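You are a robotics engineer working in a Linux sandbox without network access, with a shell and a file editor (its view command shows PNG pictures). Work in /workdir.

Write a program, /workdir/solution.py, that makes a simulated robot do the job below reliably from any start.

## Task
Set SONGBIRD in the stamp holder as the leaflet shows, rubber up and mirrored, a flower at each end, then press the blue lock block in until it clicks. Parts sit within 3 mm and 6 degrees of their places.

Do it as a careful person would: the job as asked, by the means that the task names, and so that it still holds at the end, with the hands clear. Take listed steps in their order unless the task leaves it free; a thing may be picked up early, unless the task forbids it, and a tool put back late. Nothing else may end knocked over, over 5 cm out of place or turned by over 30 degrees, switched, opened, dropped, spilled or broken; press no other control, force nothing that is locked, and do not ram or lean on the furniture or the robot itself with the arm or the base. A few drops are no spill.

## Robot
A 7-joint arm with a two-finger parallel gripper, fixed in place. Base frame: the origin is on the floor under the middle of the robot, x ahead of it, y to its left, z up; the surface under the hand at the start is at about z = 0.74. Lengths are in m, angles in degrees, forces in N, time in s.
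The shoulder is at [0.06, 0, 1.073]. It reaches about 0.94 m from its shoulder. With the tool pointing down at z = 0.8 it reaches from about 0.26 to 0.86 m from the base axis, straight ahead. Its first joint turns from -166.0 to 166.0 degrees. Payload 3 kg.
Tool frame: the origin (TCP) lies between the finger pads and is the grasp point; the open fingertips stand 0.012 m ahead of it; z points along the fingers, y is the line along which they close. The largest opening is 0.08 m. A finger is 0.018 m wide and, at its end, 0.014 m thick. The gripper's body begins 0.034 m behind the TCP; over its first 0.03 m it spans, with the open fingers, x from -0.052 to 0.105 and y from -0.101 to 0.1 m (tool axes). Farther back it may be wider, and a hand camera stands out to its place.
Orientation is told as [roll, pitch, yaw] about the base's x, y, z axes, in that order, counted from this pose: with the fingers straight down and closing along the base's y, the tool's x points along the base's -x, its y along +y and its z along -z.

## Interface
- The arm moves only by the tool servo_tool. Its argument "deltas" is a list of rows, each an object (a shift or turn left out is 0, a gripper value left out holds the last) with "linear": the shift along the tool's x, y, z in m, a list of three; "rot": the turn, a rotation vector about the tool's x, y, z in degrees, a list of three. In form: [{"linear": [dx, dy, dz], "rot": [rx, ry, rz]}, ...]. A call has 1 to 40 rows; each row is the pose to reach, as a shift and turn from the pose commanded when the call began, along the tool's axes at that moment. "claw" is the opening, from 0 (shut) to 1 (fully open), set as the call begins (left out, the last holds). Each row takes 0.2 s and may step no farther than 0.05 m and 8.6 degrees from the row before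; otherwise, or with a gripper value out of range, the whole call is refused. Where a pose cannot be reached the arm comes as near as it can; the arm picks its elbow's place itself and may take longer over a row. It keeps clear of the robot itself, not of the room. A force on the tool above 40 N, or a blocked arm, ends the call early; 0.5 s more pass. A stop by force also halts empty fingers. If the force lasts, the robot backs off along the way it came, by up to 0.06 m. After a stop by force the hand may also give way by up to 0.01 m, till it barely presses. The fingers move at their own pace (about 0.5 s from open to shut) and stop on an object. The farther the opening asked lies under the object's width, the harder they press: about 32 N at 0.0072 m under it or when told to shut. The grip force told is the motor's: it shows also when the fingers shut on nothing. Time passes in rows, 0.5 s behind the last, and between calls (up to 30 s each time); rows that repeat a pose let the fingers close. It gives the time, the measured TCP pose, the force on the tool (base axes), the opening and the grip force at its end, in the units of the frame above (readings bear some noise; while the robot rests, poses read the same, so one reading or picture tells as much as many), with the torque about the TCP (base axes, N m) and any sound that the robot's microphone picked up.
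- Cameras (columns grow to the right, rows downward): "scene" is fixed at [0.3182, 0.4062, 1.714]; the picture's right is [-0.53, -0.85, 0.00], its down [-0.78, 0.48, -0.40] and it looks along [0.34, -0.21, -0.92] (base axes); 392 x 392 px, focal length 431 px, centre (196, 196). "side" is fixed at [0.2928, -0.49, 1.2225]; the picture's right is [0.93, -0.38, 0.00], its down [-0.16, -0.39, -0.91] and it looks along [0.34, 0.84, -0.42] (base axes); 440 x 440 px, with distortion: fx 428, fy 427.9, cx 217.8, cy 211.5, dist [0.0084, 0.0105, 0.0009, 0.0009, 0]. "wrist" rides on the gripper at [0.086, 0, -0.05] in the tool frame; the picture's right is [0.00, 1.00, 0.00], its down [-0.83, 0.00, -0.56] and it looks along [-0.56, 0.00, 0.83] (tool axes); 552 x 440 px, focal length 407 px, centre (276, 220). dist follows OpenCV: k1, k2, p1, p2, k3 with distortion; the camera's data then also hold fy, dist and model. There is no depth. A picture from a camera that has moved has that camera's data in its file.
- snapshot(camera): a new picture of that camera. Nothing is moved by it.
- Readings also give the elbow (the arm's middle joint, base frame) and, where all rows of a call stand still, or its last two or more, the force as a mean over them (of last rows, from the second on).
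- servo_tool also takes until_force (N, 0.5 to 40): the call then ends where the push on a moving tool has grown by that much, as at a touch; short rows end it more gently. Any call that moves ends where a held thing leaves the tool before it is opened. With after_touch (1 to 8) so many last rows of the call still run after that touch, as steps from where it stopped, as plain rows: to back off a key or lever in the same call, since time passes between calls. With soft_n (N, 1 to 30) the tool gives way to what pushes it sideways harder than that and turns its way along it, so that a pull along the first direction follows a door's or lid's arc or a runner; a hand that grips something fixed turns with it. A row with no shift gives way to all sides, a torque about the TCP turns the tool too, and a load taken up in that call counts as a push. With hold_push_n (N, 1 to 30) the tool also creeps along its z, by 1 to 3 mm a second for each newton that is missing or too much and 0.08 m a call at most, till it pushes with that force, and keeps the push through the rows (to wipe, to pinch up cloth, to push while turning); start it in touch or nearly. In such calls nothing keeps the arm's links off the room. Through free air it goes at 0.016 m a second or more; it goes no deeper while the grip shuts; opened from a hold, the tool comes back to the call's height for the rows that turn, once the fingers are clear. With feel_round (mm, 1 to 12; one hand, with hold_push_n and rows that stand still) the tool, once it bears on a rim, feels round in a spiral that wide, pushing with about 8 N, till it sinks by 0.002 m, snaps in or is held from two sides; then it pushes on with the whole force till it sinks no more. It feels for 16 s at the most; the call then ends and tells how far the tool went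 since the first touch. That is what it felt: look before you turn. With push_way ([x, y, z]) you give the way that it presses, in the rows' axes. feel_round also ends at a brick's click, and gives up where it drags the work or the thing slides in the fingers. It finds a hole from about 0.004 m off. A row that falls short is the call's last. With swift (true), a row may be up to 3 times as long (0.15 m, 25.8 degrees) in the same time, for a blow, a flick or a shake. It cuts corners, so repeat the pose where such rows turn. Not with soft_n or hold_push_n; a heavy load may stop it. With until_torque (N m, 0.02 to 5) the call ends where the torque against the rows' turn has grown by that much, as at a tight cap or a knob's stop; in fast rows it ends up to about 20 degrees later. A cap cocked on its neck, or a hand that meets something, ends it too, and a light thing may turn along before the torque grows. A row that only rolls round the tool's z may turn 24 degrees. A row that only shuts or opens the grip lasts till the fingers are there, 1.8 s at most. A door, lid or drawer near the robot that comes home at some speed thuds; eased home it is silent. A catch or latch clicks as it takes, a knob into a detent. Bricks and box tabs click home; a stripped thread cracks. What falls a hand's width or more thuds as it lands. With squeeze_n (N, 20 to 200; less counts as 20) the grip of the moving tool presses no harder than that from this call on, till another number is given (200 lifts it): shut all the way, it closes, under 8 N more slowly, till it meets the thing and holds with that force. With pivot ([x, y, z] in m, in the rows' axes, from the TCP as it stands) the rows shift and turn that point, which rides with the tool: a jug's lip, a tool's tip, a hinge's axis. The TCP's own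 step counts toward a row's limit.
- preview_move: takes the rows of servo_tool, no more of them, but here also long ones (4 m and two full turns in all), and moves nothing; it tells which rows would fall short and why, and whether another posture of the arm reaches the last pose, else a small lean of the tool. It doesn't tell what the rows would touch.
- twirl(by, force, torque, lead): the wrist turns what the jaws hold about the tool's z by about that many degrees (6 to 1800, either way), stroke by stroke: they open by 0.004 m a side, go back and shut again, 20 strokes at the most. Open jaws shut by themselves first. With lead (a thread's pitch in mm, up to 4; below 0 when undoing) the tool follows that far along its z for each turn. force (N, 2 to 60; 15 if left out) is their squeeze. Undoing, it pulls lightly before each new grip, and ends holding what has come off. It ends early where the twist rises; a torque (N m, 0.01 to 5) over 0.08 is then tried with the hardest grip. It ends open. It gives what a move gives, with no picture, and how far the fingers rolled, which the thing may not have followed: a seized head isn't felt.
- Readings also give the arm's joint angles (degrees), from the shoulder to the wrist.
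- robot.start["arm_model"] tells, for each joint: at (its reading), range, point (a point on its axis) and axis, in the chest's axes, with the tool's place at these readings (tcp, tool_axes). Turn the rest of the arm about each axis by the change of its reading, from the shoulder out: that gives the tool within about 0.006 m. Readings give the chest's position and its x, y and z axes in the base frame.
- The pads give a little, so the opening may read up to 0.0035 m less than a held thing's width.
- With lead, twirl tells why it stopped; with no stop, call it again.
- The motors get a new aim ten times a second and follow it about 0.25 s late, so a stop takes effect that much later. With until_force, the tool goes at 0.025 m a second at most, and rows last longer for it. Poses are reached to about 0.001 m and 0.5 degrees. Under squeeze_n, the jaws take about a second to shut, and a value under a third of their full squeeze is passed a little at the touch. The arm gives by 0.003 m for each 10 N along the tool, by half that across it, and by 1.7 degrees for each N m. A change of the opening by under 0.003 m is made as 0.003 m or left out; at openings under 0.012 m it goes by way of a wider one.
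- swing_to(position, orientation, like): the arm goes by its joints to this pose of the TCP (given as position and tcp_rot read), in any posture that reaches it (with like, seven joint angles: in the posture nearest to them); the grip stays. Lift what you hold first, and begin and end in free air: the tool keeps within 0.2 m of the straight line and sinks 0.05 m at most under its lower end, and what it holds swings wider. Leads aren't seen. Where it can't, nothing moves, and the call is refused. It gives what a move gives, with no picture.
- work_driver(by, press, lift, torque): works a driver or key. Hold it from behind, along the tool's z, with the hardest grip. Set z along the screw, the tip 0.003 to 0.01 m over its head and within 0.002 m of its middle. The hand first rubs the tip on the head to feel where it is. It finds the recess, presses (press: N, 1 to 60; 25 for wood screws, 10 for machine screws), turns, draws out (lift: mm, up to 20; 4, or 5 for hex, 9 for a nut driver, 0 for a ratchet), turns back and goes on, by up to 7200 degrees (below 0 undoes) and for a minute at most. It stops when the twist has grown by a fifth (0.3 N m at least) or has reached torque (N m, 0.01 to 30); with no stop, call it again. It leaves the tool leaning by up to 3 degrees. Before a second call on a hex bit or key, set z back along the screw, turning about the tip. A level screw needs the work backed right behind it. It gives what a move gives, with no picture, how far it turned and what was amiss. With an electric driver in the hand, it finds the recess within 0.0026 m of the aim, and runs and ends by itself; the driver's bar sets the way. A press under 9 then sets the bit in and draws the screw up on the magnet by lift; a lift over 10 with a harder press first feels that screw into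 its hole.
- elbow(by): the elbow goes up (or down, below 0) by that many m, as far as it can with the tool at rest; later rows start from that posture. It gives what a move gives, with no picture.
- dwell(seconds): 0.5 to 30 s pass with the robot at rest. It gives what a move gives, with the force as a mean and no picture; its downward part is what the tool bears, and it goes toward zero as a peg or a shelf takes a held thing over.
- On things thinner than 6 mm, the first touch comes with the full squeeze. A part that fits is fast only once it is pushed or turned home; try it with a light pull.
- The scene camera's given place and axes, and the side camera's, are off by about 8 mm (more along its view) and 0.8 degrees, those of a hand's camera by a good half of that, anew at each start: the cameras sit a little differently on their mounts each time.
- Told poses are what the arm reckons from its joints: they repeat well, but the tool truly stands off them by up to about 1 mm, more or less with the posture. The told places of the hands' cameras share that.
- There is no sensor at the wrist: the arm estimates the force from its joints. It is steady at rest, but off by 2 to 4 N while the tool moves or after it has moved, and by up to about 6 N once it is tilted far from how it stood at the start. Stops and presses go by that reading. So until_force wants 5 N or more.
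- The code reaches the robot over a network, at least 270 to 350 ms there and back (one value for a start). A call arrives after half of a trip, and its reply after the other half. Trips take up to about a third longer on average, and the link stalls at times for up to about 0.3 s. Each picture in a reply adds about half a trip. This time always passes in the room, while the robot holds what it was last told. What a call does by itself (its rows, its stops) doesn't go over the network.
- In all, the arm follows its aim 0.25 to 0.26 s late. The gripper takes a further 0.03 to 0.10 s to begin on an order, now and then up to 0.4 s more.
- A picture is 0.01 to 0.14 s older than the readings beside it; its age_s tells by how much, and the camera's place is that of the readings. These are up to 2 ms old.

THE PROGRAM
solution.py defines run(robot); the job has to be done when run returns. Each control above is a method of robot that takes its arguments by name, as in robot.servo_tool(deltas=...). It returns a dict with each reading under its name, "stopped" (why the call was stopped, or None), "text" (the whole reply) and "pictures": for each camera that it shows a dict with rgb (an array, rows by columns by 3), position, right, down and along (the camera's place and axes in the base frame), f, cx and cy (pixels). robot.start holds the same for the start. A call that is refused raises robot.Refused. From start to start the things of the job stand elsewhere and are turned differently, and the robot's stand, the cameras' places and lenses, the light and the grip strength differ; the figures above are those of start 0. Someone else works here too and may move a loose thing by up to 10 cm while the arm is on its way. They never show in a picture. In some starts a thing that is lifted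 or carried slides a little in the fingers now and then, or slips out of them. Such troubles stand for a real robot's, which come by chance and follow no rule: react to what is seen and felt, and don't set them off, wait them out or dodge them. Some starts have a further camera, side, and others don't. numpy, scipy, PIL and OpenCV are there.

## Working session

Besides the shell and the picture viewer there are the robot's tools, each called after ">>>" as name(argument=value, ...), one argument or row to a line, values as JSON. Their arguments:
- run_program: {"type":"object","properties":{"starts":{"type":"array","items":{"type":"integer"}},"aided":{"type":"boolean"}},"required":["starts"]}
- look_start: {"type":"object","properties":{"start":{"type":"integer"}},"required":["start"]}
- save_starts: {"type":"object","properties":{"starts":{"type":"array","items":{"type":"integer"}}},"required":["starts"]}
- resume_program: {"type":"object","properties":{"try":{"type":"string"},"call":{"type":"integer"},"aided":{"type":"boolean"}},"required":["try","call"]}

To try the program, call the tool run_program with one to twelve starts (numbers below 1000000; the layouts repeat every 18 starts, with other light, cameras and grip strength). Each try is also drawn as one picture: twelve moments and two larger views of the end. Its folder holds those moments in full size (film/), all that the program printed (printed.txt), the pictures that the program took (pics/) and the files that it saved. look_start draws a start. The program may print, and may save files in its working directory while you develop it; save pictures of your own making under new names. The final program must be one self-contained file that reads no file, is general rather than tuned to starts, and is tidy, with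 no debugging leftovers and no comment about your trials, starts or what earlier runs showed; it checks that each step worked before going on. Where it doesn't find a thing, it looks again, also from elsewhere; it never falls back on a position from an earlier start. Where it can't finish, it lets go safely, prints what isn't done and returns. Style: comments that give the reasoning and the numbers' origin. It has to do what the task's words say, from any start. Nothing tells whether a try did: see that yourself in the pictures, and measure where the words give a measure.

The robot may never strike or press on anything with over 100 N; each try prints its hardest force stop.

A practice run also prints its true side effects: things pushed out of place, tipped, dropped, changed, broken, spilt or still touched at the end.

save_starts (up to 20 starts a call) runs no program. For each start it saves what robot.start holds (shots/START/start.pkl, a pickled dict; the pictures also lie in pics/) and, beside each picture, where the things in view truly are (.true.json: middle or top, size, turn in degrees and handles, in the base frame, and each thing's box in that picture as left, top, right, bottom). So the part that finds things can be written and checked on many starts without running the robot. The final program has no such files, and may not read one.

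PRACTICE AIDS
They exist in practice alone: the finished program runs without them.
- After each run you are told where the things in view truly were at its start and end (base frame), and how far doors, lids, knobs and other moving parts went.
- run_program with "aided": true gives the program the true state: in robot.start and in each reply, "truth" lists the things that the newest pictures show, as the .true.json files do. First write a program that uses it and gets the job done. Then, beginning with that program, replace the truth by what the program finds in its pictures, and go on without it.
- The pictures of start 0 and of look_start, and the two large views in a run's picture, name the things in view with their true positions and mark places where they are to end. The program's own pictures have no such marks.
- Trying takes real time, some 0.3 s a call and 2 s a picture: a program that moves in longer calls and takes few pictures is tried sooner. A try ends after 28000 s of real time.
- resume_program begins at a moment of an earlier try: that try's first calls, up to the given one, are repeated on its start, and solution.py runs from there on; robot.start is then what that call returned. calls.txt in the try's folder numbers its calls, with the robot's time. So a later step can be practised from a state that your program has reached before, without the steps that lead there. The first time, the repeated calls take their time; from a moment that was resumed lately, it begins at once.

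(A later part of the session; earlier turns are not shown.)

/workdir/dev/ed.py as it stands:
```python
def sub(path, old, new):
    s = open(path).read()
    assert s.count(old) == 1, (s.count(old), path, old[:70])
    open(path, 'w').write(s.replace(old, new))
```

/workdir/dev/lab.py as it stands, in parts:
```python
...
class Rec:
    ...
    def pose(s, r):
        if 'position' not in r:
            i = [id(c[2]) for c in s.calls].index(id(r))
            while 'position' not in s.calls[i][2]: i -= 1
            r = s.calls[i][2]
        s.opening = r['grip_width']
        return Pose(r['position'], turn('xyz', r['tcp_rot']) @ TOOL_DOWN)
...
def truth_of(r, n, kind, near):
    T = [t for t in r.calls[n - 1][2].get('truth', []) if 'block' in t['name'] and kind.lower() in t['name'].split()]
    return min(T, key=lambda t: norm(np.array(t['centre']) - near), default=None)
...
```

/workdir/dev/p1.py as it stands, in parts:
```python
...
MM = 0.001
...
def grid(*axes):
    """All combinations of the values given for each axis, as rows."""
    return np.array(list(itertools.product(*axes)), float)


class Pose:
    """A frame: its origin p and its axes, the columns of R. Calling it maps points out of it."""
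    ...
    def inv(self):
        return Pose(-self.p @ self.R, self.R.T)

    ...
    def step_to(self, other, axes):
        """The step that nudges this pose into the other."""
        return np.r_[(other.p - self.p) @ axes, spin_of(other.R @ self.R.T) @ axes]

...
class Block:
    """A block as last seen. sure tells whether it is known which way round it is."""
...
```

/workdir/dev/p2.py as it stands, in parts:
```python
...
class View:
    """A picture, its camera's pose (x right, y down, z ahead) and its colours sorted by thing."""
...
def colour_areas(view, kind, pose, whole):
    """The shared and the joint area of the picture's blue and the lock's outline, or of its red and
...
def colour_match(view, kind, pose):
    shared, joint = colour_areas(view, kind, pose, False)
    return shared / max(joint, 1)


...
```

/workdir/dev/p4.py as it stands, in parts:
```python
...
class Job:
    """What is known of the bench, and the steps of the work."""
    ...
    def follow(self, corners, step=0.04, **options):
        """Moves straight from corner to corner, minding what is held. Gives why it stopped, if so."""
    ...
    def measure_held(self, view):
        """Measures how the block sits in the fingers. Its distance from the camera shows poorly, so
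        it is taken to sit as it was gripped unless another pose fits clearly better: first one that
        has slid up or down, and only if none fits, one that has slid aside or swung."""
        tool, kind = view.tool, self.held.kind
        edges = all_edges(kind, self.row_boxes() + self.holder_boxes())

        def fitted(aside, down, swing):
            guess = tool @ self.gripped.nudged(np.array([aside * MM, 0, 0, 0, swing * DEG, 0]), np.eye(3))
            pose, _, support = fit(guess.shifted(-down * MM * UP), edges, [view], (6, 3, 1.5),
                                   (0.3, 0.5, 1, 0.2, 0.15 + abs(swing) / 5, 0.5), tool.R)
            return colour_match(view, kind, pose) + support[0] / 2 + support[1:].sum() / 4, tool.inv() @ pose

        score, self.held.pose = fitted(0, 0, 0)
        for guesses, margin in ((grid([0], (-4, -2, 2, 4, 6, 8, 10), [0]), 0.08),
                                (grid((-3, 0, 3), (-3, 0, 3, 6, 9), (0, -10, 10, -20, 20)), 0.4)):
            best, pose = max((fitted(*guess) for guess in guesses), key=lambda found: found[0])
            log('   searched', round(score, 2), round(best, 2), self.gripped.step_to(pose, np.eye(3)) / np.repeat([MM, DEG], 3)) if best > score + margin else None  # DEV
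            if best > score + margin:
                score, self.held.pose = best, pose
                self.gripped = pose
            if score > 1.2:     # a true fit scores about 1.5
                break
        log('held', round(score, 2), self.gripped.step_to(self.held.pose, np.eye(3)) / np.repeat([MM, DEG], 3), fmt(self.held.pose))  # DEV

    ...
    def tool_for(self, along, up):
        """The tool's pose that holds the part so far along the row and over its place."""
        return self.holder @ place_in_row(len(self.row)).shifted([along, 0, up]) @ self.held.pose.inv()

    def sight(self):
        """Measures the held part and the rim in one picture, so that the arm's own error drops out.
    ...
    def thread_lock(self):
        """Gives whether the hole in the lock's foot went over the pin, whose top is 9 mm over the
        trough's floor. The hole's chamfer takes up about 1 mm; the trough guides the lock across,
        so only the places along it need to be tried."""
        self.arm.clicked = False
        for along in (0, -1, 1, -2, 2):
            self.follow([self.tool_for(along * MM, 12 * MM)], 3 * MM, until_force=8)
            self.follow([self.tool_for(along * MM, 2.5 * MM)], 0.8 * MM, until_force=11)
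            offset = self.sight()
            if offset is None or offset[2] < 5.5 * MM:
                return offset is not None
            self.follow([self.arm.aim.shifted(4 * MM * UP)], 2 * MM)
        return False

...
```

View /workdir/v/a.png

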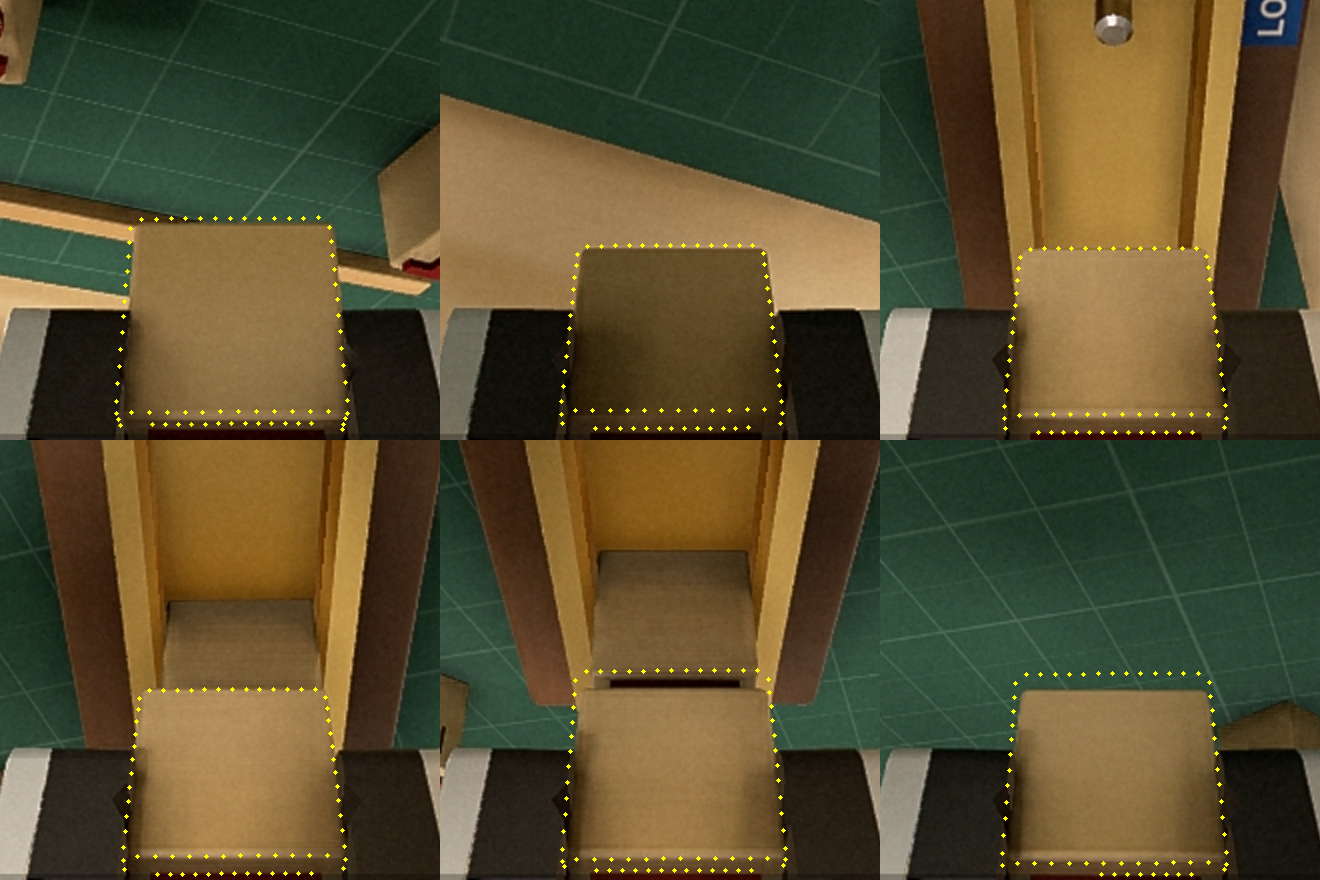

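```bash
cd /workdir/dev; cat > helds.py <<'E'
exec(open('lab.py').read())
H = []
for d in sorted(glob.glob('/workdir/runs/01[89]_start*') + glob.glob('/workdir/runs/02[25]_start*')):
    run, st = d.split('/')[-1].split('_start')
    r = Rec(int(run), st); first = False; grips = []
    for l in r.log:
        if l.startswith('pick'): grips.append([])
        if l.startswith('   look') and grips:
            n = int(l.split('#')[1]); s = r.states.get(n)
            if s and s['held'] and 'gripped' in s:
                rr = r.calls[n - 1][2]; r.pose(rr); pic = dict(rr['pictures']['wrist']); 
                tool = View(pic).told @ Pose(*s['seat']).inv()
                t = truth_of(r, n, s['held'][0], tool.p)
                pic['rgb'] = cv2.imencode('.png', pic['rgb'][200:, 130:430].astype(np.uint8))[1]
                grips[-1].append(dict(n=n, s=s, pic=pic, opening=r.opening, truth=t))
    H += [(f'{run}:{st}', g[:8]) for g in grips if g]
pickle.dump(H, open('helds.pkl', 'wb')); print(len(H), sum(len(g) for _, g in H))
E
python3 helds.py; ls -la helds.pkl
cat > t29.py <<'E'
exec(open('lab.py').read())
cv2.setNumThreads(1)
H = pickle.load(open('helds.pkl', 'rb')); out = []
def log(*a): out.append(a)
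P = lambda p: p and Pose(*p); B = lambda b: b and Block(b[0], P(b[1]), b[2])
def hview(e):
    pic = dict(e['pic']); im = np.zeros((440, 552, 3), np.uint8); im[200:, 130:430] = cv2.imdecode(pic['rgb'], 1); pic['rgb'] = im
    v = View(pic); s = e['s']; v.tool, v.cam = v.told @ P(s['seat']).inv(), v.told @ P(s['mount']); return v
if __name__ == '__main__':
    res = []
    for gi in range(int(sys.argv[1]), len(H), 2):
        name, g = H[gi]; j = Job.__new__(Job); j.gripped = first = P(g[0]['s']['gripped'])
        for e in g:
            s = e['s']; j.holder, j.row, j.held = P(s['holder']), [B(b) for b in s['row']], B(s['held'])
            v = hview(e); out.clear(); j.measure_held(v); p = v.tool @ j.held.pose; t = e['truth']
            err = t and np.r_[(p([0, 0, .00085 * (j.held.kind != 'lock')]) - t['centre']) @ v.tool.R / MM, p.tilt - t.get('tilt', 0)]
            res.append((gi, name, e['n'], j.held.kind, out[-1][1], first.step_to(j.held.pose, np.eye(3)) / U, err, first.tilt))
    pickle.dump(res, open(f'h{sys.argv[1]}.pkl', 'wb'))
E
cat > t30.py <<'E'
import pickle, numpy as np
np.set_printoptions(precision=1, suppress=True, linewidth=200)
R = sorted(pickle.load(open('h0.pkl', 'rb')) + pickle.load(open('h1.pkl', 'rb')), key=lambda r: (r[0], r[2]))
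E = np.array([r[6] for r in R if r[6] is not None]); print(len(R), len(E), 'median', np.median(E, 0), 'p95', np.percentile(abs(E), 95, 0), 'score', np.percentile([r[4] for r in R], [0, 1, 5, 50]).round(2).tolist())
last = None
for r in R:
    bad = r[6] is not None and (abs(r[6][:3]).max() > 2.2 or abs(r[6][3]) > 3)
    if (bad or abs(r[5][4]) > 3 or abs(r[5][0]) > 2 or r[4] < 1.1) and last != (r[0], bad):
        print('BAD' if bad else '   ', r[0], r[1], r[2], r[3], r[4], r[5], r[6], round(r[7])); last = (r[0], bad)
E
time (python3 t29.py 0 & python3 t29.py 1; wait); python3 t30.py
```

```text
518 1739
-rw-r--r-- 1 agent agent 178185452 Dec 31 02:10 helds.pkl
1739 1132 median [-0.  -0.  -0.2  0.1] p95 [1.3 1.3 1.3 0.6] score [0.21, 0.65, 1.38, 1.69]
    39 018:17 351 lock 0.88 [-0.  -0.1 -0.7  0.   0.  -0. ] [ 0.6 -0.7 -0.4  0.2] 180
BAD 54 018:19 395 lock 1.26 [-0.2  1.7 -2.1 -0.1  0.   0.8] [ 1.   2.7 -1.2  0. ] 106
    55 018:19 436 lock 1.03 [ 0.1  0.2 -1.1  0.  -0.  -0.1] [-0.5  1.   1.2  0.4] 180
    61 018:24 144 I 0.86 [-0.2  0.1  0.4 -0.  -0.1  0.1] [-0.2  0.9  1.4  0.1] 180
    63 018:24 198 G 0.71 [-0.1  0.  -0.  -0.   0.   0.1] [0.4 0.1 0.4 0.1] 160
    71 018:24 405 lock 0.93 [ 0.3 -0.   2.1 -0.  -0.1  0.1] [ 0.2 -0.6  1.3 -0.7] 180
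    89 018:25 479 lock 0.97 [ 0.2 -0.1 -0.3  0.  -0.1 -0.1] [-0.5 -0.4  0.2 -0. ] 180
    94 018:29 163 I 0.67 [-0.1  0.5 -0.5  0.1  0.  -0.2] [-0.   0.5 -0.3  0.1] 180
    102 018:29 347 flower 0.75 [-0.1  0.3 -0.1  0.  -0.   0. ] [-0.1 -0.1 -0.2  0.1] 164
    104 018:29 392 lock 0.96 [ 0.1  0.5  0.2  0.  -0.  -0.1] [ 0.   1.1  0.4 -0.1] 180
    185 019:24 261 I 0.52 [-0.   0.7 -0.1 -0.   0.   0. ] [-0.7  0.5  0.5  0.1] 180
    187 019:24 307 G 0.65 [-0.1  0.7 -0.2  0.   0.  -0.1] [0.8 0.  0.5 0. ] 160
    188 019:24 337 G 0.74 [-0.3  0.7 -0.4  0.   0.  -0. ] [ 1.   0.2 -0.5  0.1] 74
BAD 189 019:24 359 G 1.47 [-0.5  1.4  4.8 -0.  19.5  0.3] [ -0.3   1.8   5.5 -19.2] 114
    199 019:25 109 D 0.68 [-0.7 -0.1 -2.1 -0.   0.  -0. ] [-0.1 -0.3 -0.7 -0.1] 24
BAD 200 019:25 142 D 0.21 [-0.  -0.  -0.   0.  -0.  -0.1] [ 2.7 -0.4  3.2  0. ] 129
BAD 240 022:0 232 I 0.94 [ -4.1  -0.3   2.2  -0.1 -23.3   0.4] [ -4.7  -1.3   1.3 -23.4] 134
BAD 253 022:0 554 lock 1.67 [ 0.7 -0.2 -3.5  0.   0.  -0.1] [ 0.3 -1.  -3.2  0.3] 180
    259 022:10 213 I 0.73 [-0.  -1.3 -0.3 -0.   0.1  0.4] [-0.2 -1.5 -0.3 -0.4] 90
BAD 260 022:10 235 I 0.33 [-2.8  0.7  1.8 -0.  -0.   0.1] [-0.2  0.5  5.1  0. ] 133
    314 022:2 162 B 0.74 [-0.2 -1.2 -1.7  0.   0.1 -0.3] [ 0.5 -0.3 -1.5 -0.1] 90
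BAD 319 022:2 285 N 1.35 [-3.4 -0.2  1.1  0.1 -0.  -0.3] [-2.2  0.2  1.3  0.6] 98
    333 022:4 121 flower 0.62 [ 0.4 -0.6 -0.7  0.   0.  -0.2] [ 0.8 -0.4 -0.3  0.1] 90
    338 022:4 254 R 0.69 [ 0.1  0.9 -0.4 -0.   0.1 -0. ] [0.8 0.1 0.4 0. ] 90
    355 025:36 149 I 1.69 [-2.5  0.3  1.4 -0.   6.1  0.1] None 168
    356 025:36 163 I 0.81 [ 0.   0.4 -0.5 -0.   0.   0.1] None 180
    357 025:36 221 I 1.54 [ 3.   0.3 -2.7  0.  -5.   0.1] None 180
    365 025:36 399 flower 0.72 [-0.2  0.5 -0.8 -0.  -0.   0.1] None 164
    371 025:37 127 I 1.73 [ 2.4  0.3 -1.6  0.  -0.2 -0.1] None 140
    372 025:37 142 I 0.65 [-0.  -0.1 -0.5  0.   0.  -0. ] None 180
    486 025:45 327 lock 0.76 [ 0.  -0.   0.7  0.   0.   0.1] None 180
    490 025:46 111 I 0.65 [ 0.1  0.  -0.7 -0.   0.1  0.1] None 180
    506 025:47 131 I 0.65 [ 0.1  0.1 -0.1 -0.1  0.1  0.1] None 180
    515 025:47 312 flower 0.5 [-0.2  0.2 -0.  -0.   0.   0. ] None 164
    517 025:47 357 lock 0.82 [ 0.   0.2  0.1  0.  -0.   0.1] None 180
real	1m49.084s
user	3m29.977s
sys	0m0.408s
```

```bash
cd /workdir/dev; python3 - <<'E'
from ed import sub
sub('p4.py', """            return colour_match(view, kind, pose) + support[0] / 2 + support[1:].sum() / 4, tool.inv() @ pose
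""", """            # The rubber may be all but out of the picture; 400 pixels on both sides make that a match.
            shared, joint = colour_areas(view, kind, pose, True)
            return (shared + 400) / (joint + 400) + support[0] / 2 + support[1:].sum() / 4, tool.inv() @ pose
""")
E
time (python3 t29.py 0 & python3 t29.py 1; wait); python3 t30.py
```

```text
1739 1132 median [-0.  -0.  -0.2  0.1] p95 [1.3 1.2 1.3 0.6] score [0.63, 0.82, 1.06, 1.71]
    9 018:13 329 O 1.05 [ 0.3  0.2 -1.1  0.  -0.1  0.2] [-0.2  0.6 -0.9  0.4] 180
    19 018:14 156 B 0.92 [ 1.   0.2 -1.1  0.  -0.2  0.7] [ 0.3  0.5 -1.   0.2] 180
    21 018:14 216 N 0.99 [ 0.2  0.2 -0.1  0.  -0.  -0.1] [ 0.   0.6 -0.5  0.2] 180
    24 018:14 287 flower 0.93 [-0.   0.2 -0.3  0.  -0.1  0.1] [ 0.7  0.2 -0.7  0.3] 180
    29 018:17 95 R 1.09 [-0.1 -0.  -0.7  0.   0.1  0.1] [ 0.3 -0.2 -1.   0.4] 180
    35 018:17 220 N 0.97 [-0.2 -0.2 -0.3  0.   0.   0. ] [ 0.6 -0.4 -0.4  0.3] 180
    36 018:17 278 O 0.95 [ 0.1  0.  -0.8  0.  -0.1  0.1] [ 0.7 -0.4 -1.   0.1] 180
    39 018:17 351 lock 0.89 [-0.  -0.1 -0.7  0.   0.  -0. ] [ 0.6 -0.7 -0.4  0.2] 180
    41 018:19 109 D 1.09 [ 0.1  0.3 -1.1  0.  -0.  -0. ] [-0.3  1.4  0.4 -0.4] 180
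    44 018:19 179 I 0.89 [ 0.   0.1 -0.7 -0.   0.   0.1] [-1.2  1.4  1.5  0.1] 180
    49 018:19 284 N 0.99 [ 0.2  0.3 -1.   0.  -0.1 -0.1] [-0.2  1.4  0.6  0.1] 180
BAD 54 018:19 395 lock 1.27 [-0.2  1.7 -2.1 -0.1  0.   0.8] [ 1.   2.7 -1.2  0. ] 106
    55 018:19 436 lock 1.04 [ 0.1  0.2 -1.1  0.  -0.  -0.1] [-0.5  1.   1.2  0.4] 180
    58 018:24 93 D 0.88 [-0.   0.1  0.1 -0.  -0.   0. ] [-0.3 -0.5  0.2  0.5] 180
    59 018:24 115 R 0.91 [ 0.1 -0.  -0.2  0.  -0.   0. ] [ 0.7 -0.1  0.5  0.3] 180
    65 018:24 252 N 0.9 [ 0.   0.1  0.1 -0.  -0.   0.1] [ 0.1 -0.2  0.6  0.4] 180
    66 018:24 278 O 0.94 [ 0.   0.  -0.8  0.   0.  -0.1] [ 0.5 -0.2  0.6  0.3] 180
    70 018:24 383 flower 0.93 [-0.1  0.1 -0.1 -0.   0.   0.1] [ 0.4 -0.4  1.1  0.1] 180
    71 018:24 405 lock 0.94 [ 0.3 -0.   2.1 -0.  -0.1  0.1] [ 0.2 -0.6  1.3 -0.7] 180
    74 018:25 101 R 1.04 [ 0.2  0.  -0.6 -0.  -0.   0.1] [ 0.2  0.3 -1.   0. ] 180
    88 018:25 457 flower 0.9 [-0.1  0.  -0.3  0.  -0.  -0.2] [-0.4 -0.5 -0.1  0.1] 180
    89 018:25 479 lock 0.98 [ 0.2 -0.1 -0.3  0.  -0.1 -0.1] [-0.5 -0.4  0.2 -0. ] 180
    92 018:29 134 R 0.74 [-0.   0.2  0.3  0.  -0.  -0. ] [-0.4  0.6 -0.  -0.2] 180
    100 018:29 294 O 0.63 [-0.1  0.3 -0.3  0.   0.  -0.1] [ 0.3  0.3 -0.3  0.4] 180
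    103 018:29 370 flower 0.76 [ 0.   0.3  0.1  0.  -0.  -0. ] [ 0.5  0.1 -0.3 -0.3] 180
    104 018:29 392 lock 0.98 [ 0.1  0.5  0.2  0.  -0.  -0.1] [ 0.   1.1  0.4 -0.1] 180
    151 019:19 234 R 0.94 [ 0.3  0.2  2.1  0.  -0.  -0.1] [1.3 1.2 0.2 0.4] 180
    157 019:19 362 G 0.93 [ 0.2  0.1 -0.5  0.  -0.1  0. ] [0.8 1.2 0.5 0.3] 180
    158 019:19 386 N 1.01 [ 0.3  0.2 -0.4 -0.  -0.2 -0.2] [0.2 0.9 0.4 0. ] 180
    170 019:2 214 I 0.91 [-0.1 -0.3 -0.5 -0.   0.   0.1] [-0.8 -0.3 -0.4  0.2] 180
    171 019:2 237 B 1.05 [ 0.3 -0.3 -0.4  0.  -0.   0.1] [-0.6 -0.2 -0.5 -0.5] 180
    175 019:2 329 N 1.07 [ 0.  -0.4 -0.5 -0.  -0.1  0.1] [-0.7 -0.1 -0.5 -0.3] 180
BAD 189 019:24 359 G 1.49 [-0.5  1.4  4.8 -0.  19.5  0.3] [ -0.3   1.8   5.5 -19.2] 114
    191 019:24 418 N 1.02 [ 0.   0.7 -0.2 -0.  -0.   0.1] [-0.2  0.7  0.4  0.5] 180
    192 019:24 440 O 0.73 [ 0.   0.6 -0.3  0.  -0.  -0. ] [0.  0.4 0.7 0.2] 180
    194 019:24 486 flower 0.84 [-0.1  0.8  0.   0.   0.  -0. ] [-0.   0.9  0.4  0.5] 180
BAD 200 019:25 142 D 1.21 [-0.  -0.  -0.   0.  -0.  -0.1] [ 2.7 -0.4  3.2  0. ] 129
    222 019:5 394 B 1.04 [-0.  -0.  -0.3 -0.  -0.1  0. ] [-0.1  0.1  0.1  0.4] 180
    227 019:5 515 O 0.94 [-0.   0.1 -0.7 -0.  -0.  -0.1] [ 0.5  0.4 -0.2 -0.4] 180
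BAD 240 022:0 232 I 1.23 [-6.7  0.3  6.9 -0.1  0.   0.4] [-7.6 -0.7  6.2 -0. ] 134
BAD 253 022:0 554 lock 1.68 [ 0.7 -0.2 -3.5  0.   0.  -0.1] [ 0.3 -1.  -3.2  0.3] 180
BAD 260 022:10 235 I 1.24 [-2.8  0.7  1.8 -0.  -0.   0.1] [-0.2  0.5  5.1  0. ] 133
    275 022:13 101 R 1.02 [ 0.3  0.2 -0.6 -0.  -0.1 -0.1] [-0.   0.2 -0.5  0.1] 180
    279 022:13 195 I 1.04 [ 0.1  0.2  0.1  0.  -0.  -0.1] [-0.7  0.7 -0.4  0.1] 180
    280 022:13 223 B 1.08 [ 0.2  0.1 -0.8  0.  -0.1  0.1] [ 0.3  0.1 -0.5  0.2] 180
    283 022:13 298 O 1.06 [ 0.2  0.  -0.3  0.  -0.   0. ] [-0.6  0.6 -0.3 -0.2] 180
    299 022:15 264 G 0.92 [-0.2  0.2 -0.3 -0.1 -0.1  0.2] [-0.5 -0.  -0.6  0.7] 180
    312 022:2 122 I 0.89 [ 0.1 -0.4 -0.3 -0.   0.1  0.2] [-0.9 -0.6 -0.6  0.2] 180
    316 022:2 220 B 1.01 [ 0.2 -0.3 -0.8 -0.  -0.1  0. ] [-0.4 -0.5 -0.6  0.4] 180
BAD 319 022:2 285 N 1.39 [-4.9 -0.2  2.4  0.1 -0.   0.1] [-3.8  0.2  2.6  0.7] 98
    321 022:2 340 O 0.95 [ 0.  -0.4 -0.9 -0.  -0.   0. ] [-0.5 -0.8 -0.4  0.4] 180
    322 022:2 364 S 1.09 [ 0.1 -0.3 -1.1 -0.1 -0.   0.2] [-0.2 -0.  -0.7  0.3] 180
    338 022:4 254 R 1.08 [ 0.1  0.9 -0.4 -0.   0.1 -0. ] [0.8 0.1 0.4 0. ] 90
    343 022:4 380 B 0.99 [ 0.2 -0.2 -0.1 -0.  -0.1  0. ] [0.4 0.3 0.  0.3] 180
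    345 022:9 111 D 1.03 [-0.3 -0.2  0.1  0.  -0.2 -0.1] [-0.3 -1.1  0.3  0.5] 180
    349 022:9 202 R 0.96 [ 0.1 -0.1  0.2 -0.  -0.  -0.2] [ 0.9 -0.7  0.6 -0.2] 180
    369 025:37 79 D 1.06 [-0.1 -0.2  3.6  0.1 -0.  -0.2] None 180
    371 025:37 127 I 1.77 [ 2.4  0.3 -1.6  0.  -0.2 -0.1] None 140
    376 025:37 223 G 0.76 [ 0.  -0.2 -0.3 -0.   0.  -0. ] None 180
    377 025:37 246 N 0.81 [ 0.1 -0.1  0.1 -0.  -0.  -0. ] None 180
    381 025:37 364 S 0.72 [-0.  -0.2 -0.1 -0.  -0.   0. ] None 180
    382 025:37 386 flower 0.87 [-0.2 -0.2  2.5 -0.1  0.   0.1] None 180
    385 025:38 60 D 1.05 [ 0.3 -0.1 -0.1  0.  -0.1  0.1] None 180
    388 025:38 125 I 0.92 [-0.1 -0.1  0.1 -0.   0.   0.1] None 180
    389 025:38 147 B 0.94 [ 0.2 -0.1 -0.3  0.  -0.1  0. ] None 180
    391 025:38 192 N 0.89 [ 0.2 -0.1  0.3 -0.  -0.1  0.1] None 180
    392 025:38 217 O 0.94 [ 0.2 -0.1 -0.1  0.  -0.1  0.1] None 180
    393 025:38 241 S 0.99 [ 0.2  0.  -0.6 -0.  -0.   0.2] None 180
    394 025:38 265 flower 0.97 [-0.5 -0.2  0.4  0.  -0.   0.2] None 180
    399 025:39 85 R 1.02 [ 0.1 -0.  -0.3  0.  -0.1 -0.1] None 180
    418 025:40 288 S 1.05 [ 0.2  0.3 -0.9 -0.  -0.1  0. ] None 180
    427 025:41 158 B 0.96 [-0.  -0.1 -0.4 -0.   0.   0. ] None 180
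    429 025:41 206 N 0.79 [ 0.1  1.   6.4  0.  -0.   0.1] None 180
    437 025:42 89 D 0.98 [-0.1 -0.2 -0.  -0.1 -0.   0.1] None 180
    438 025:42 111 R 0.86 [-0.  -0.4 -0.2 -0.  -0.   0. ] None 180
    440 025:42 151 I 0.75 [-0.1 -0.3 -0.3 -0.   0.   0.1] None 180
    443 025:42 221 N 0.7 [ 0.  -0.5 -0.5 -0.1 -0.   0.1] None 180
    444 025:42 245 O 0.68 [-0.  -0.3 -0.2 -0.  -0.   0.1] None 180
    446 025:42 296 flower 0.74 [-0.1 -0.3  0.1 -0.1  0.   0. ] None 180
    450 025:43 102 R 0.89 [ 0.1 -0.6 -0.5 -0.  -0.  -0. ] None 180
    455 025:43 208 G 0.81 [ 0.1 -0.5  0.1 -0.  -0.1 -0.1] None 180
    464 025:44 103 R 0.99 [ 0.4 -0.3 -0.9 -0.  -0.   0.1] None 180
    466 025:44 140 I 0.84 [ 0.  -0.2 -0.7  0.  -0.   0. ] None 180
    467 025:44 163 B 1.03 [ 0.1 -0.4 -0.8  0.   0.   0. ] None 180
    468 025:44 186 G 0.91 [ 0.6 -0.4  2.7 -0.1 -0.2  0.6] None 180
    470 025:44 235 O 1.06 [ 0.1 -0.3 -0.6 -0.  -0.1 -0.1] None 180
    471 025:44 258 S 0.9 [ 0.  -0.4 -0.6 -0.  -0.   0.2] None 180
    472 025:44 280 flower 0.99 [ 0.3 -0.3 -0.8 -0.   0.  -0.1] None 180
    475 025:45 63 D 1.0 [ 0.1  0.1  0.  -0.  -0.  -0. ] None 180
    477 025:45 99 R 0.87 [ 0.1  0.2 -0.1  0.  -0.  -0.1] None 180
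    478 025:45 141 I 0.98 [ 0.1 -0.   2.4 -0.   0.   0.1] None 180
    479 025:45 164 B 0.94 [ 0.1  0.1  0.3 -0.  -0.   0.1] None 180
    480 025:45 186 G 0.99 [ 0.1  0.1 -0.3 -0.  -0.1 -0.1] None 180
    481 025:45 211 N 0.93 [ 0.1  0.1 -0.2 -0.  -0.  -0. ] None 180
    483 025:45 249 O 1.04 [-0.4  0.1  0.3  0.  -0.1  0. ] None 180
    484 025:45 276 S 0.98 [ 0.1  0.   0.1  0.  -0.   0. ] None 180
    485 025:45 298 flower 0.88 [-0.   0.2  0.2  0.   0.  -0.1] None 180
    486 025:45 327 lock 0.78 [ 0.  -0.   0.7  0.   0.   0.1] None 180
    504 025:47 101 R 0.79 [-0.   0.2  0.4  0.  -0.   0. ] None 180
    508 025:47 176 B 1.16 [ -3.    0.2  -2.8   0.  -18.2   0.1] None 180
    512 025:47 261 O 0.74 [-1.   0.2  0.7 -0.  -0.1  0.1] None 180
    514 025:47 298 S 0.7 [ 0.   0.2  0.4  0.1 -0.  -0.1] None 180
    516 025:47 335 flower 0.77 [ 0.1  0.1 -0.6 -0.  -0.   0.1] None 180
    517 025:47 357 lock 0.84 [ 0.   0.2  0.1  0.  -0.   0.1] None 180
real	2m4.773s
user	4m4.714s
sys	0m0.420s
```

```bash
cd /workdir/dev; python3 - <<'E'
from ed import sub
sub('p4.py', """            # The rubber may be all but out of the picture; 400 pixels on both sides make that a match.
            shared, joint = colour_areas(view, kind, pose, True)
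            return (shared + 400) / (joint + 400) + support[0] / 2 + support[1:].sum() / 4, tool.inv() @ pose
""", """            # The rubber may be all but out of the picture, so 600 pixels of a fair match are added.
            shared, joint = colour_areas(view, kind, pose, False)
            return (shared + 0.7 * 600) / (joint + 600) + support[0] / 2 + support[1:].sum() / 4, tool.inv() @ pose
""")
E
time (python3 t29.py 0 & python3 t29.py 1; wait); python3 t30.py | head -30
```

```text
1739 1132 median [-0.  -0.  -0.2  0.1] p95 [1.3 1.3 1.3 0.6] score [0.77, 1.1, 1.39, 1.65]
    39 018:17 351 lock 0.89 [-0.  -0.1 -0.7  0.   0.  -0. ] [ 0.6 -0.7 -0.4  0.2] 180
BAD 54 018:19 395 lock 1.26 [-0.2  1.7 -2.1 -0.1  0.   0.8] [ 1.   2.7 -1.2  0. ] 106
    55 018:19 436 lock 1.03 [ 0.1  0.2 -1.1  0.  -0.  -0.1] [-0.5  1.   1.2  0.4] 180
    71 018:24 405 lock 0.94 [ 0.3 -0.   2.1 -0.  -0.1  0.1] [ 0.2 -0.6  1.3 -0.7] 180
    89 018:25 479 lock 0.98 [ 0.2 -0.1 -0.3  0.  -0.1 -0.1] [-0.5 -0.4  0.2 -0. ] 180
    104 018:29 392 lock 0.97 [ 0.1  0.5  0.2  0.  -0.  -0.1] [ 0.   1.1  0.4 -0.1] 180
BAD 189 019:24 359 G 1.47 [-0.5  1.4  4.8 -0.  19.5  0.3] [ -0.3   1.8   5.5 -19.2] 114
    199 019:25 109 D 1.08 [-1.7 -0.1 -3.5  0.  -0.   0.1] [-1.  -0.3 -2.1 -0.1] 24
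BAD 200 019:25 142 D 0.91 [-0.  -0.  -0.   0.  -0.  -0.1] [ 2.7 -0.4  3.2  0. ] 129
BAD 240 022:0 232 I 0.92 [-6.7  0.3  6.9 -0.1  0.   0.4] [-7.6 -0.7  6.2 -0. ] 134
BAD 253 022:0 554 lock 1.67 [ 0.7 -0.2 -3.5  0.   0.  -0.1] [ 0.3 -1.  -3.2  0.3] 180
BAD 260 022:10 235 I 0.99 [-2.8  0.7  1.8 -0.  -0.   0.1] [-0.2  0.5  5.1  0. ] 133
BAD 319 022:2 285 N 1.36 [-4.9 -0.2  2.4  0.1 -0.   0.1] [-3.8  0.2  2.6  0.7] 98
    338 022:4 254 R 1.03 [ 0.1  0.9 -0.4 -0.   0.1 -0. ] [0.8 0.1 0.4 0. ] 90
    371 025:37 127 I 1.67 [ 2.4  0.3 -1.6  0.  -0.2 -0.1] None 140
    486 025:45 327 lock 0.77 [ 0.  -0.   0.7  0.   0.   0.1] None 180
    517 025:47 357 lock 0.84 [ 0.   0.2  0.1  0.  -0.   0.1] None 180
real	1m38.579s
user	3m11.631s
sys	0m0.454s
```

```bash
cd /workdir/dev; for s in 36 37 39 40 42 43; do echo "-- $s"; awk '/===== lock/{f=1} f{print}' /workdir/runs/025_start$s/log.txt | grep -E "^held|searched|^offset|until_force|push|row lock" | sed 's/J \[[^]]*\]//; s/move \[[^]]*\]//; s/err \[\([^]]*\)\]/err[\1]/; s/stopped in row.*/STOP/' | cut -c1-130 | tail -13; done
```

```text
-- 36
offset [ 1.74 -1.31 31.77]
held 1.94 [ 0.09 -0.01 -0.07  0.    0.02  0.11] [0.5 0.5 16.5 y0.5 t179.9]
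offset [ 0.75 -0.63 30.58]
    {'until_force': 8} err[-0.08  0.1   0.38 -0.34 -0.14  0.03] t 755.1 F [-0.7, 0.1, 0.9] w 0.0253   
    {'until_force': 11} err[-0.23  0.16  0.38 -0.34 -0.14  0.03] t 758.7 F [-0.5, -0.4, 1.3] w 0.0253   
held 1.57 [-0.03 -0.01 -0.06  0.   -0.02  0.02] [0.4 0.5 16.5 y0.4 t179.9]
offset [-0.13 -0.21  2.94]
  row lock [-0.23  0.24  1.57 -0.02 -0.03  0.21] 0.8 0.68 8
    {'until_force': 6} err[ 0.36 -0.02  5.73 -0.18  0.06  0.17] t 774.1 F [-1.4, 0.4, 2.8] w 0.0  STOP
   push 15  [536.8 197.4 804.8 y-106.5 t179.3] F [-5.04, -1.27, 14.46]  
   push 22  [536.9 197.4 804.6 y-106.5 t179.3] F [-7.35, -2.39, 21.28]  
   push 30  [536.8 196.9 803.8 y-106.5 t179.5] F [-9.66, -3.58, 29.44]  {'heard': 'snap'}
  row lock [-0.08  0.1   0.68 -0.03 -0.01  0.13] 0.8 0.68 8
-- 37
offset [ 1.73 -0.18  9.56]
held 1.92 [ 0.44 -0.2  -0.81  0.01  0.07 -0.05] [1.0 -0.2 12.5 y0.2 t179.9]
offset [-0.41 -0.24 29.96]
    {'until_force': 8} err[ 0.24  0.44  0.57  0.26  0.09 -0.08] t 771.0 F [0.7, -0.2, 0.7] w 0.0252   
    {'until_force': 11} err[ 0.05 -0.   -0.03  0.22 -0.31 -0.08] t 774.6 F [0.6, -0.2, 0.2] w 0.0252   
   searched 1.54 1.68 [ 0.29 -0.24 -3.35  0.02 -0.01 -0.08]
held 1.68 [0. 0. 0. 0. 0. 0.] [0.9 -0.2 10.0 y0.1 t180.0]
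offset [-0.41 -0.26  4.88]
  row lock [-0.13 -0.24  1.35  0.01 -0.03 -0.18] 0.9 0.74 8
    {'until_force': 6} err[ 0.4  -0.15  6.11  0.07 -0.13 -0.24] t 794.4 F [0.9, -0.3, 1.6] w 0.0  STOP
   push 15  [542.6 171.9 804.7 y175.4 t179.7] F [-3.63, -1.79, 14.34]  
   push 22  [541.9 171.8 803.6 y175.4 t179.9] F [-5.47, -2.67, 21.23]  {'heard': 'snap'}
  row lock [ 0.08 -0.02  0.55  0.02 -0.04  0.05] 0.89 0.73 8
-- 39
held 1.78 [ 0.3   0.   -0.75 -0.01  0.06  0.18] [-1.8 0.0 12.5 y0.3 t179.7]
offset [ 1.06  0.23 36.8 ]
held 1.74 [ 0.27 -0.01 -0.73 -0.04  0.04  0.25] [-1.8 -0.0 12.5 y0.4 t179.7]
offset [ 0.58  0.21 30.75]
    {'until_force': 8} err[ 0.41 -0.41  0.58 -0.25 -0.04 -0.01] t 510.2 F [-0.5, 0.4, 0.5] w 0.0251   
    {'until_force': 11} err[-0.02  0.38 -0.02 -0.25 -0.04 -0.01] t 513.9 F [-0.8, -0.7, 0.7] w 0.0251   
   searched 1.39 1.49 [ 0.5   0.02 -3.52  0.02  0.02 -0.09]
held 1.49 [0. 0. 0. 0. 0. 0.] [-1.6 0.0 9.7 y0.0 t179.7]
offset [0.32 0.14 5.46]
  row lock [ 0.44  0.41  1.06  0.02 -0.03  0.13] 0.81 0.78 8
    {'until_force': 6} err[ 0.35 -0.37  6.49  0.19 -0.07 -0.09] t 530.5 F [-1.0, 0.8, 0.8] w 0.0  STOP
   push 15  [689.4 94.7 804.8 y-23.3 t179.0] F [-6.54, 0.58, 14.08]  {'heard': 'snap'}
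  row lock [ 0.84  0.24  0.29  0.05 -0.05  0.19] 0.84 0.75 8
-- 40
held 1.84 [ 0.51  0.26 -1.02  0.06  0.   -0.23] [0.4 0.3 12.5 y-0.1 t179.7]
offset [-3.31  1.15 47.33]
held 1.86 [ 0.51  0.26 -1.01  0.07  0.01 -0.2 ] [0.4 0.3 12.5 y-0.0 t179.7]
offset [-0.18 -0.09 29.84]
    {'until_force': 8} err[-0.46 -0.25  0.27 -0.14 -0.09  0.19] t 627.5 F [0.5, -0.4, 0.2] w 0.0252   
    {'until_force': 11} err[-0.03 -0.24 -0.35 -0.14 -0.09  0.19] t 631.1 F [0.1, -0.2, -0.4] w 0.0252   
   searched 1.43 1.53 [ 0.31  0.25 -3.96  0.03  0.05 -0.08]
held 1.53 [0. 0. 0. 0. 0. 0.] [0.2 0.2 9.5 y0.1 t179.8]
offset [-0.14  0.31  5.43]
  row lock [ 0.1   0.36  1.24 -0.04  0.    0.1 ] 0.84 0.74 8
    {'until_force': 6} err[-0.21 -0.4   6.02 -0.06  0.28 -0.12] t 647.5 F [-0.3, -0.2, 3.1] w 0.0  STOP
   push 15  [406.7 247.5 796.3 y-124.1 t176.5] F [-4.76, -2.77, 13.43]  {'heard': 'snap'}
  row lock [ 0.24  0.01  0.52  0.02 -0.01 -0.09] 0.85 0.74 8
-- 42
offset [-1.72  0.24 34.06]
held 1.81 [ 0.03 -0.48 -0.3  -0.04  0.02  0.18] [0.9 -0.5 12.5 y0.1 t179.9]
offset [-1.06  0.38 29.98]
    {'until_force': 8} err[-0.75  0.04 -0.42  0.28 -0.24 -0.12] t 580.3 F [1.0, 1.5, 0.4] w 0.0252   
    {'until_force': 11} err[ 0.17  0.17 -0.42  0.28 -0.24 -0.12] t 583.9 F [1.1, 1.5, -1.5] w 0.0252   
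   searched 1.48 1.69 [ 0.22 -0.4  -3.18 -0.03  0.04  0.06]
held 1.69 [0. 0. 0. 0. 0. 0.] [1.0 -0.4 9.6 y-0.0 t179.9]
offset [0.27 0.05 5.34]
  row lock [-0.11 -0.28  0.95  0.05 -0.04 -0.39] 0.88 0.75 8
    {'until_force': 6} err[ 0.38  0.44  5.71  0.13  0.17 -0.03] t 604.2 F [2.9, 1.4, 1.2] w 0.0  STOP
   push 15  [626.7 307.8 804.8 y42.9 t179.1] F [-1.12, 0.04, 13.94]  
   push 22  [626.8 307.6 803.9 y43.0 t179.4] F [-3.66, -1.85, 21.01]  {'heard': 'snap'}
  row lock [-0.06 -0.06  0.37 -0.02 -0.03 -0.14] 0.88 0.74 8
-- 43
offset [ 0.1  -1.71 34.56]
held 1.64 [ 0.52 -0.55 -0.77 -0.04  0.08  0.02] [0.4 -0.6 12.4 y0.0 t179.7]
offset [ 0.17 -0.61 28.93]
    {'until_force': 8} err[ 0.2   0.49 -0.53 -0.11 -0.03  0.2 ] t 587.5 F [-2.0, -0.1, -0.6] w 0.0251   
    {'until_force': 11} err[-0.    0.04 -0.13 -0.11 -0.03  0.2 ] t 590.9 F [-1.8, -0.4, 1.7] w 0.0251   
   searched 1.31 1.56 [ 0.4  -0.42 -2.36 -0.02  0.04  0.  ]
held 1.56 [0. 0. 0. 0. 0. 0.] [0.3 -0.4 10.8 y-0.0 t179.8]
offset [-0.3  -0.28  3.84]
  row lock [ 0.51 -0.12  0.64 -0.   -0.01 -0.07] 0.75 0.79 8
    {'until_force': 6} err[ 0.49  0.19  5.98  0.18 -0.04  0.04] t 609.8 F [-0.9, 0.0, 1.0] w 0.0  STOP
   push 15  [636.5 254.0 804.5 y11.5 t179.1] F [-4.02, -1.34, 13.95]  
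   push 22  [636.3 254.2 803.6 y11.5 t179.2] F [-9.03, -2.88, 21.15]  {'heard': 'snap'}
  row lock [ 0.31  0.12 -0.03 -0.03 -0.06  0.  ] 0.77 0.77 8
```

```bash
cd /workdir/dev; python3 - <<'E'
from ed import sub
sub('p4.py', """        for guesses, margin in ((grid([0], (-4, -2, 2, 4, 6, 8, 10), [0]), 0.08),
                                (grid((-3, 0, 3), (-3, 0, 3, 6, 9), (0, -10, 10, -20, 20)), 0.4)):
""", """        # A true fit scores about 1.65, and seldom under 1.4.
        for guesses, margin, least in ((grid([0], (-4, -2, 2, 4, 6, 8, 10), [0]), 0.08, 1.38),
                                       (grid((-3, 0, 3), (-3, 0, 3, 6, 9), (0, -10, 10, -20, 20)), 0.4, 1.5)):
""")
sub('p4.py', "if best > score + margin else None  # DEV", "if best > max(score + margin, least) else None  # DEV")
sub('p4.py', """            if best > score + margin:
                score, self.held.pose = best, pose
                self.gripped = pose
            if score > 1.2:     # a true fit scores about 1.5
                break
""", """            if best > max(score + margin, least):
                score, self.held.pose = best, pose
                self.gripped = pose
            if score > 1.2:
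                break
""")
sub('p4.py', """            self.follow([self.tool_for(along * MM, 12 * MM)], 3 * MM, until_force=8)
            self.follow([self.tool_for(along * MM, 2.5 * MM)], 0.8 * MM, until_force=11)
            offset = self.sight()
            if offset is None or offset[2] < 5.5 * MM:
                return offset is not None
""", """            goal = self.tool_for(along * MM, 2.5 * MM)
            if not self.follow([self.tool_for(along * MM, 12 * MM)], 3 * MM, until_force=8):
                self.follow([goal], 0.8 * MM, until_force=11)
            if self.arm.pose.p[2] < goal.p[2] + 3 * MM:
                return True
""")
E
time (python3 t29.py 0 & python3 t29.py 1; wait); python3 t30.py | head -30
```

```text
1739 1132 median [ 0.  -0.  -0.2  0.1] p95 [1.3 1.2 1.3 0.6] score [0.76, 0.99, 1.39, 1.65]
    26 018:14 334 lock 0.93 [0.2 0.3 1.8 0.  0.  0.2] [ 0.6  0.5 -1.3  0.3] 180
    39 018:17 351 lock 0.89 [-0.  -0.1 -0.7  0.   0.  -0. ] [ 0.6 -0.7 -0.4  0.2] 180
BAD 54 018:19 395 lock 1.26 [-0.2  1.7 -2.1 -0.1  0.   0.8] [ 1.   2.7 -1.2  0. ] 106
    55 018:19 436 lock 1.03 [ 0.1  0.2 -1.1  0.  -0.  -0.1] [-0.5  1.   1.2  0.4] 180
    71 018:24 405 lock 0.85 [ 0.4  0.   2.3 -0.  -0.1 -0. ] [ 0.4 -0.6  1.6 -0.7] 180
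    89 018:25 479 lock 0.98 [ 0.2 -0.1 -0.3  0.  -0.1 -0.1] [-0.5 -0.4  0.2 -0. ] 180
    104 018:29 392 lock 0.97 [ 0.1  0.5  0.2  0.  -0.  -0.1] [ 0.   1.1  0.4 -0.1] 180
    189 019:24 359 G 1.04 [ 0.1  1.  -0.3 -0.1  0.   0.2] [0.5 1.4 0.6 0.1] 114
BAD 189 019:24 362 G 0.95 [ 0.1  0.9 -0.1 -0.1 -0.  -0.2] [-1.5  0.7 -2.1  4.8] 114
    199 019:25 109 D 0.76 [ 0.1 -0.1 -0.6  0.  -0.  -0. ] [ 0.8 -0.3  0.8 -0.1] 24
BAD 200 019:25 142 D 0.91 [-0.  -0.  -0.   0.  -0.  -0.1] [ 2.7 -0.4  3.2  0. ] 129
    240 022:0 232 I 0.81 [ 0.  -0.1  0.2 -0.1  0.   0.4] [-0.8 -1.2 -0.5 -0. ] 134
BAD 253 022:0 554 lock 1.67 [ 0.7 -0.2 -3.5  0.   0.  -0.1] [ 0.3 -1.  -3.2  0.3] 180
    259 022:10 215 I 1.09 [-0.1 -1.3 -0.2 -0.   0.1  0.4] [-0.5 -1.7  0.6 -0. ] 90
BAD 260 022:10 235 I 0.83 [-0.   0.5 -1.   0.  -0.  -0.1] [ 2.6  0.3  2.3 -0. ] 133
    314 022:2 162 B 0.86 [-0.5 -1.3 -1.  -0.  -0.  -0.1] [ 0.1 -0.4 -0.8 -0.2] 90
    333 022:4 121 flower 0.95 [-0.  -1.4  0.1 -0.   0.1  0. ] [ 0.3 -1.1  0.5  0. ] 90
    338 022:4 254 R 0.92 [ 0.1  0.9 -0.2 -0.   0.   0. ] [0.7 0.1 0.6 0. ] 90
    371 025:37 127 I 1.67 [ 2.4  0.3 -1.6  0.  -0.2 -0.1] None 140
    486 025:45 327 lock 0.77 [ 0.  -0.   0.7  0.   0.   0.1] None 180
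    517 025:47 357 lock 0.84 [ 0.   0.2  0.1  0.  -0.   0.1] None 180
real	1m34.231s
user	3m5.985s
sys	0m0.467s
```

```bash
cd /workdir/dev; for s in 36 46; do echo "-- $s"; grep -E "^scan|^missing|^gone|^odd|^=====|TROUBLE|look #" /workdir/runs/025_start$s/log.txt | sed -E 's/\[([0-9-]+)\.[0-9] ([0-9-]+)\.[0-9] [^]]*\]/(\1,\2)/g' | awk '/look #/{n=$2; next} {print n, $0}' > /tmp/l$s.txt; done; grep -n "missing \['G'\]" -m1 -B8 -A6 /tmp/l36.txt | cut -c1-200; echo; grep -n "missing \['S'\]" -m1 -B6 -A9 /tmp/l46.txt | cut -c1-200; grep -n "missing \['O'\]" -m1 -B4 -A4 /tmp/l36.txt | cut -c1-200
```

```text
-- 36
-- 46
49-#199 TROUBLE I slipped out of the fingers
50-#199 missing ['I']
51-#206 scan N(662,384) I?(671,254) O?(726,128) E(722,59)
52-#211 scan N(662,384) I?(670,252)
53-#211 ===== I
54-#213 scan I(671,254) O?(726,128) B(794,180) E(722,59) O?(800,16)
55-#216 scan I(671,254)
56-#224 scan 
57:#224 missing ['G']
58-#231 scan E(722,59) lock(683,-75)
59-#231 odd spot [  48.67 -137.43   20.  ]
60-#239 scan B(796,180) O?(728,128) E(722,59) G(802,15) lock(683,-75)
61-#239 scan E(721,60) O?(727,129) B(796,180)
62-#239 scan O?(727,128) B(795,180) I(671,251)
63-#239 scan O?(727,128) E(721,59) I(671,251)

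56-#242 ===== N
57-#244 scan N(667,235)
58-#264 scan 
59-#264 ===== O
60-#266 scan E(723,-90) O(637,-71) flower(812,298)
61-#268 scan O(637,-70)
62:#281 missing ['S']
63-#286 scan E(723,-90) lock(744,-201)
64-#286 missing ['S']
65-#288 scan E(723,-90)
66-#288 missing ['S']
67-#290 scan 
68-#290 odd spot [-88.47  20.79  20.  ]
69-#300 scan 
70-#300 scan A(644,344)
71-#300 scan 
21-#104 scan N?(661,384)
22-#104 ===== R
23-#106 gone O (643,105)
24-#106 scan R(623,44)
25:#119 missing ['O']
26-#124 scan T(721,600) S?(687,489) flower(630,568)
27-#124 missing ['O']
28-#126 scan N?(660,384) S?(689,489) I?(681,530)
29-#126 missing ['O']
```

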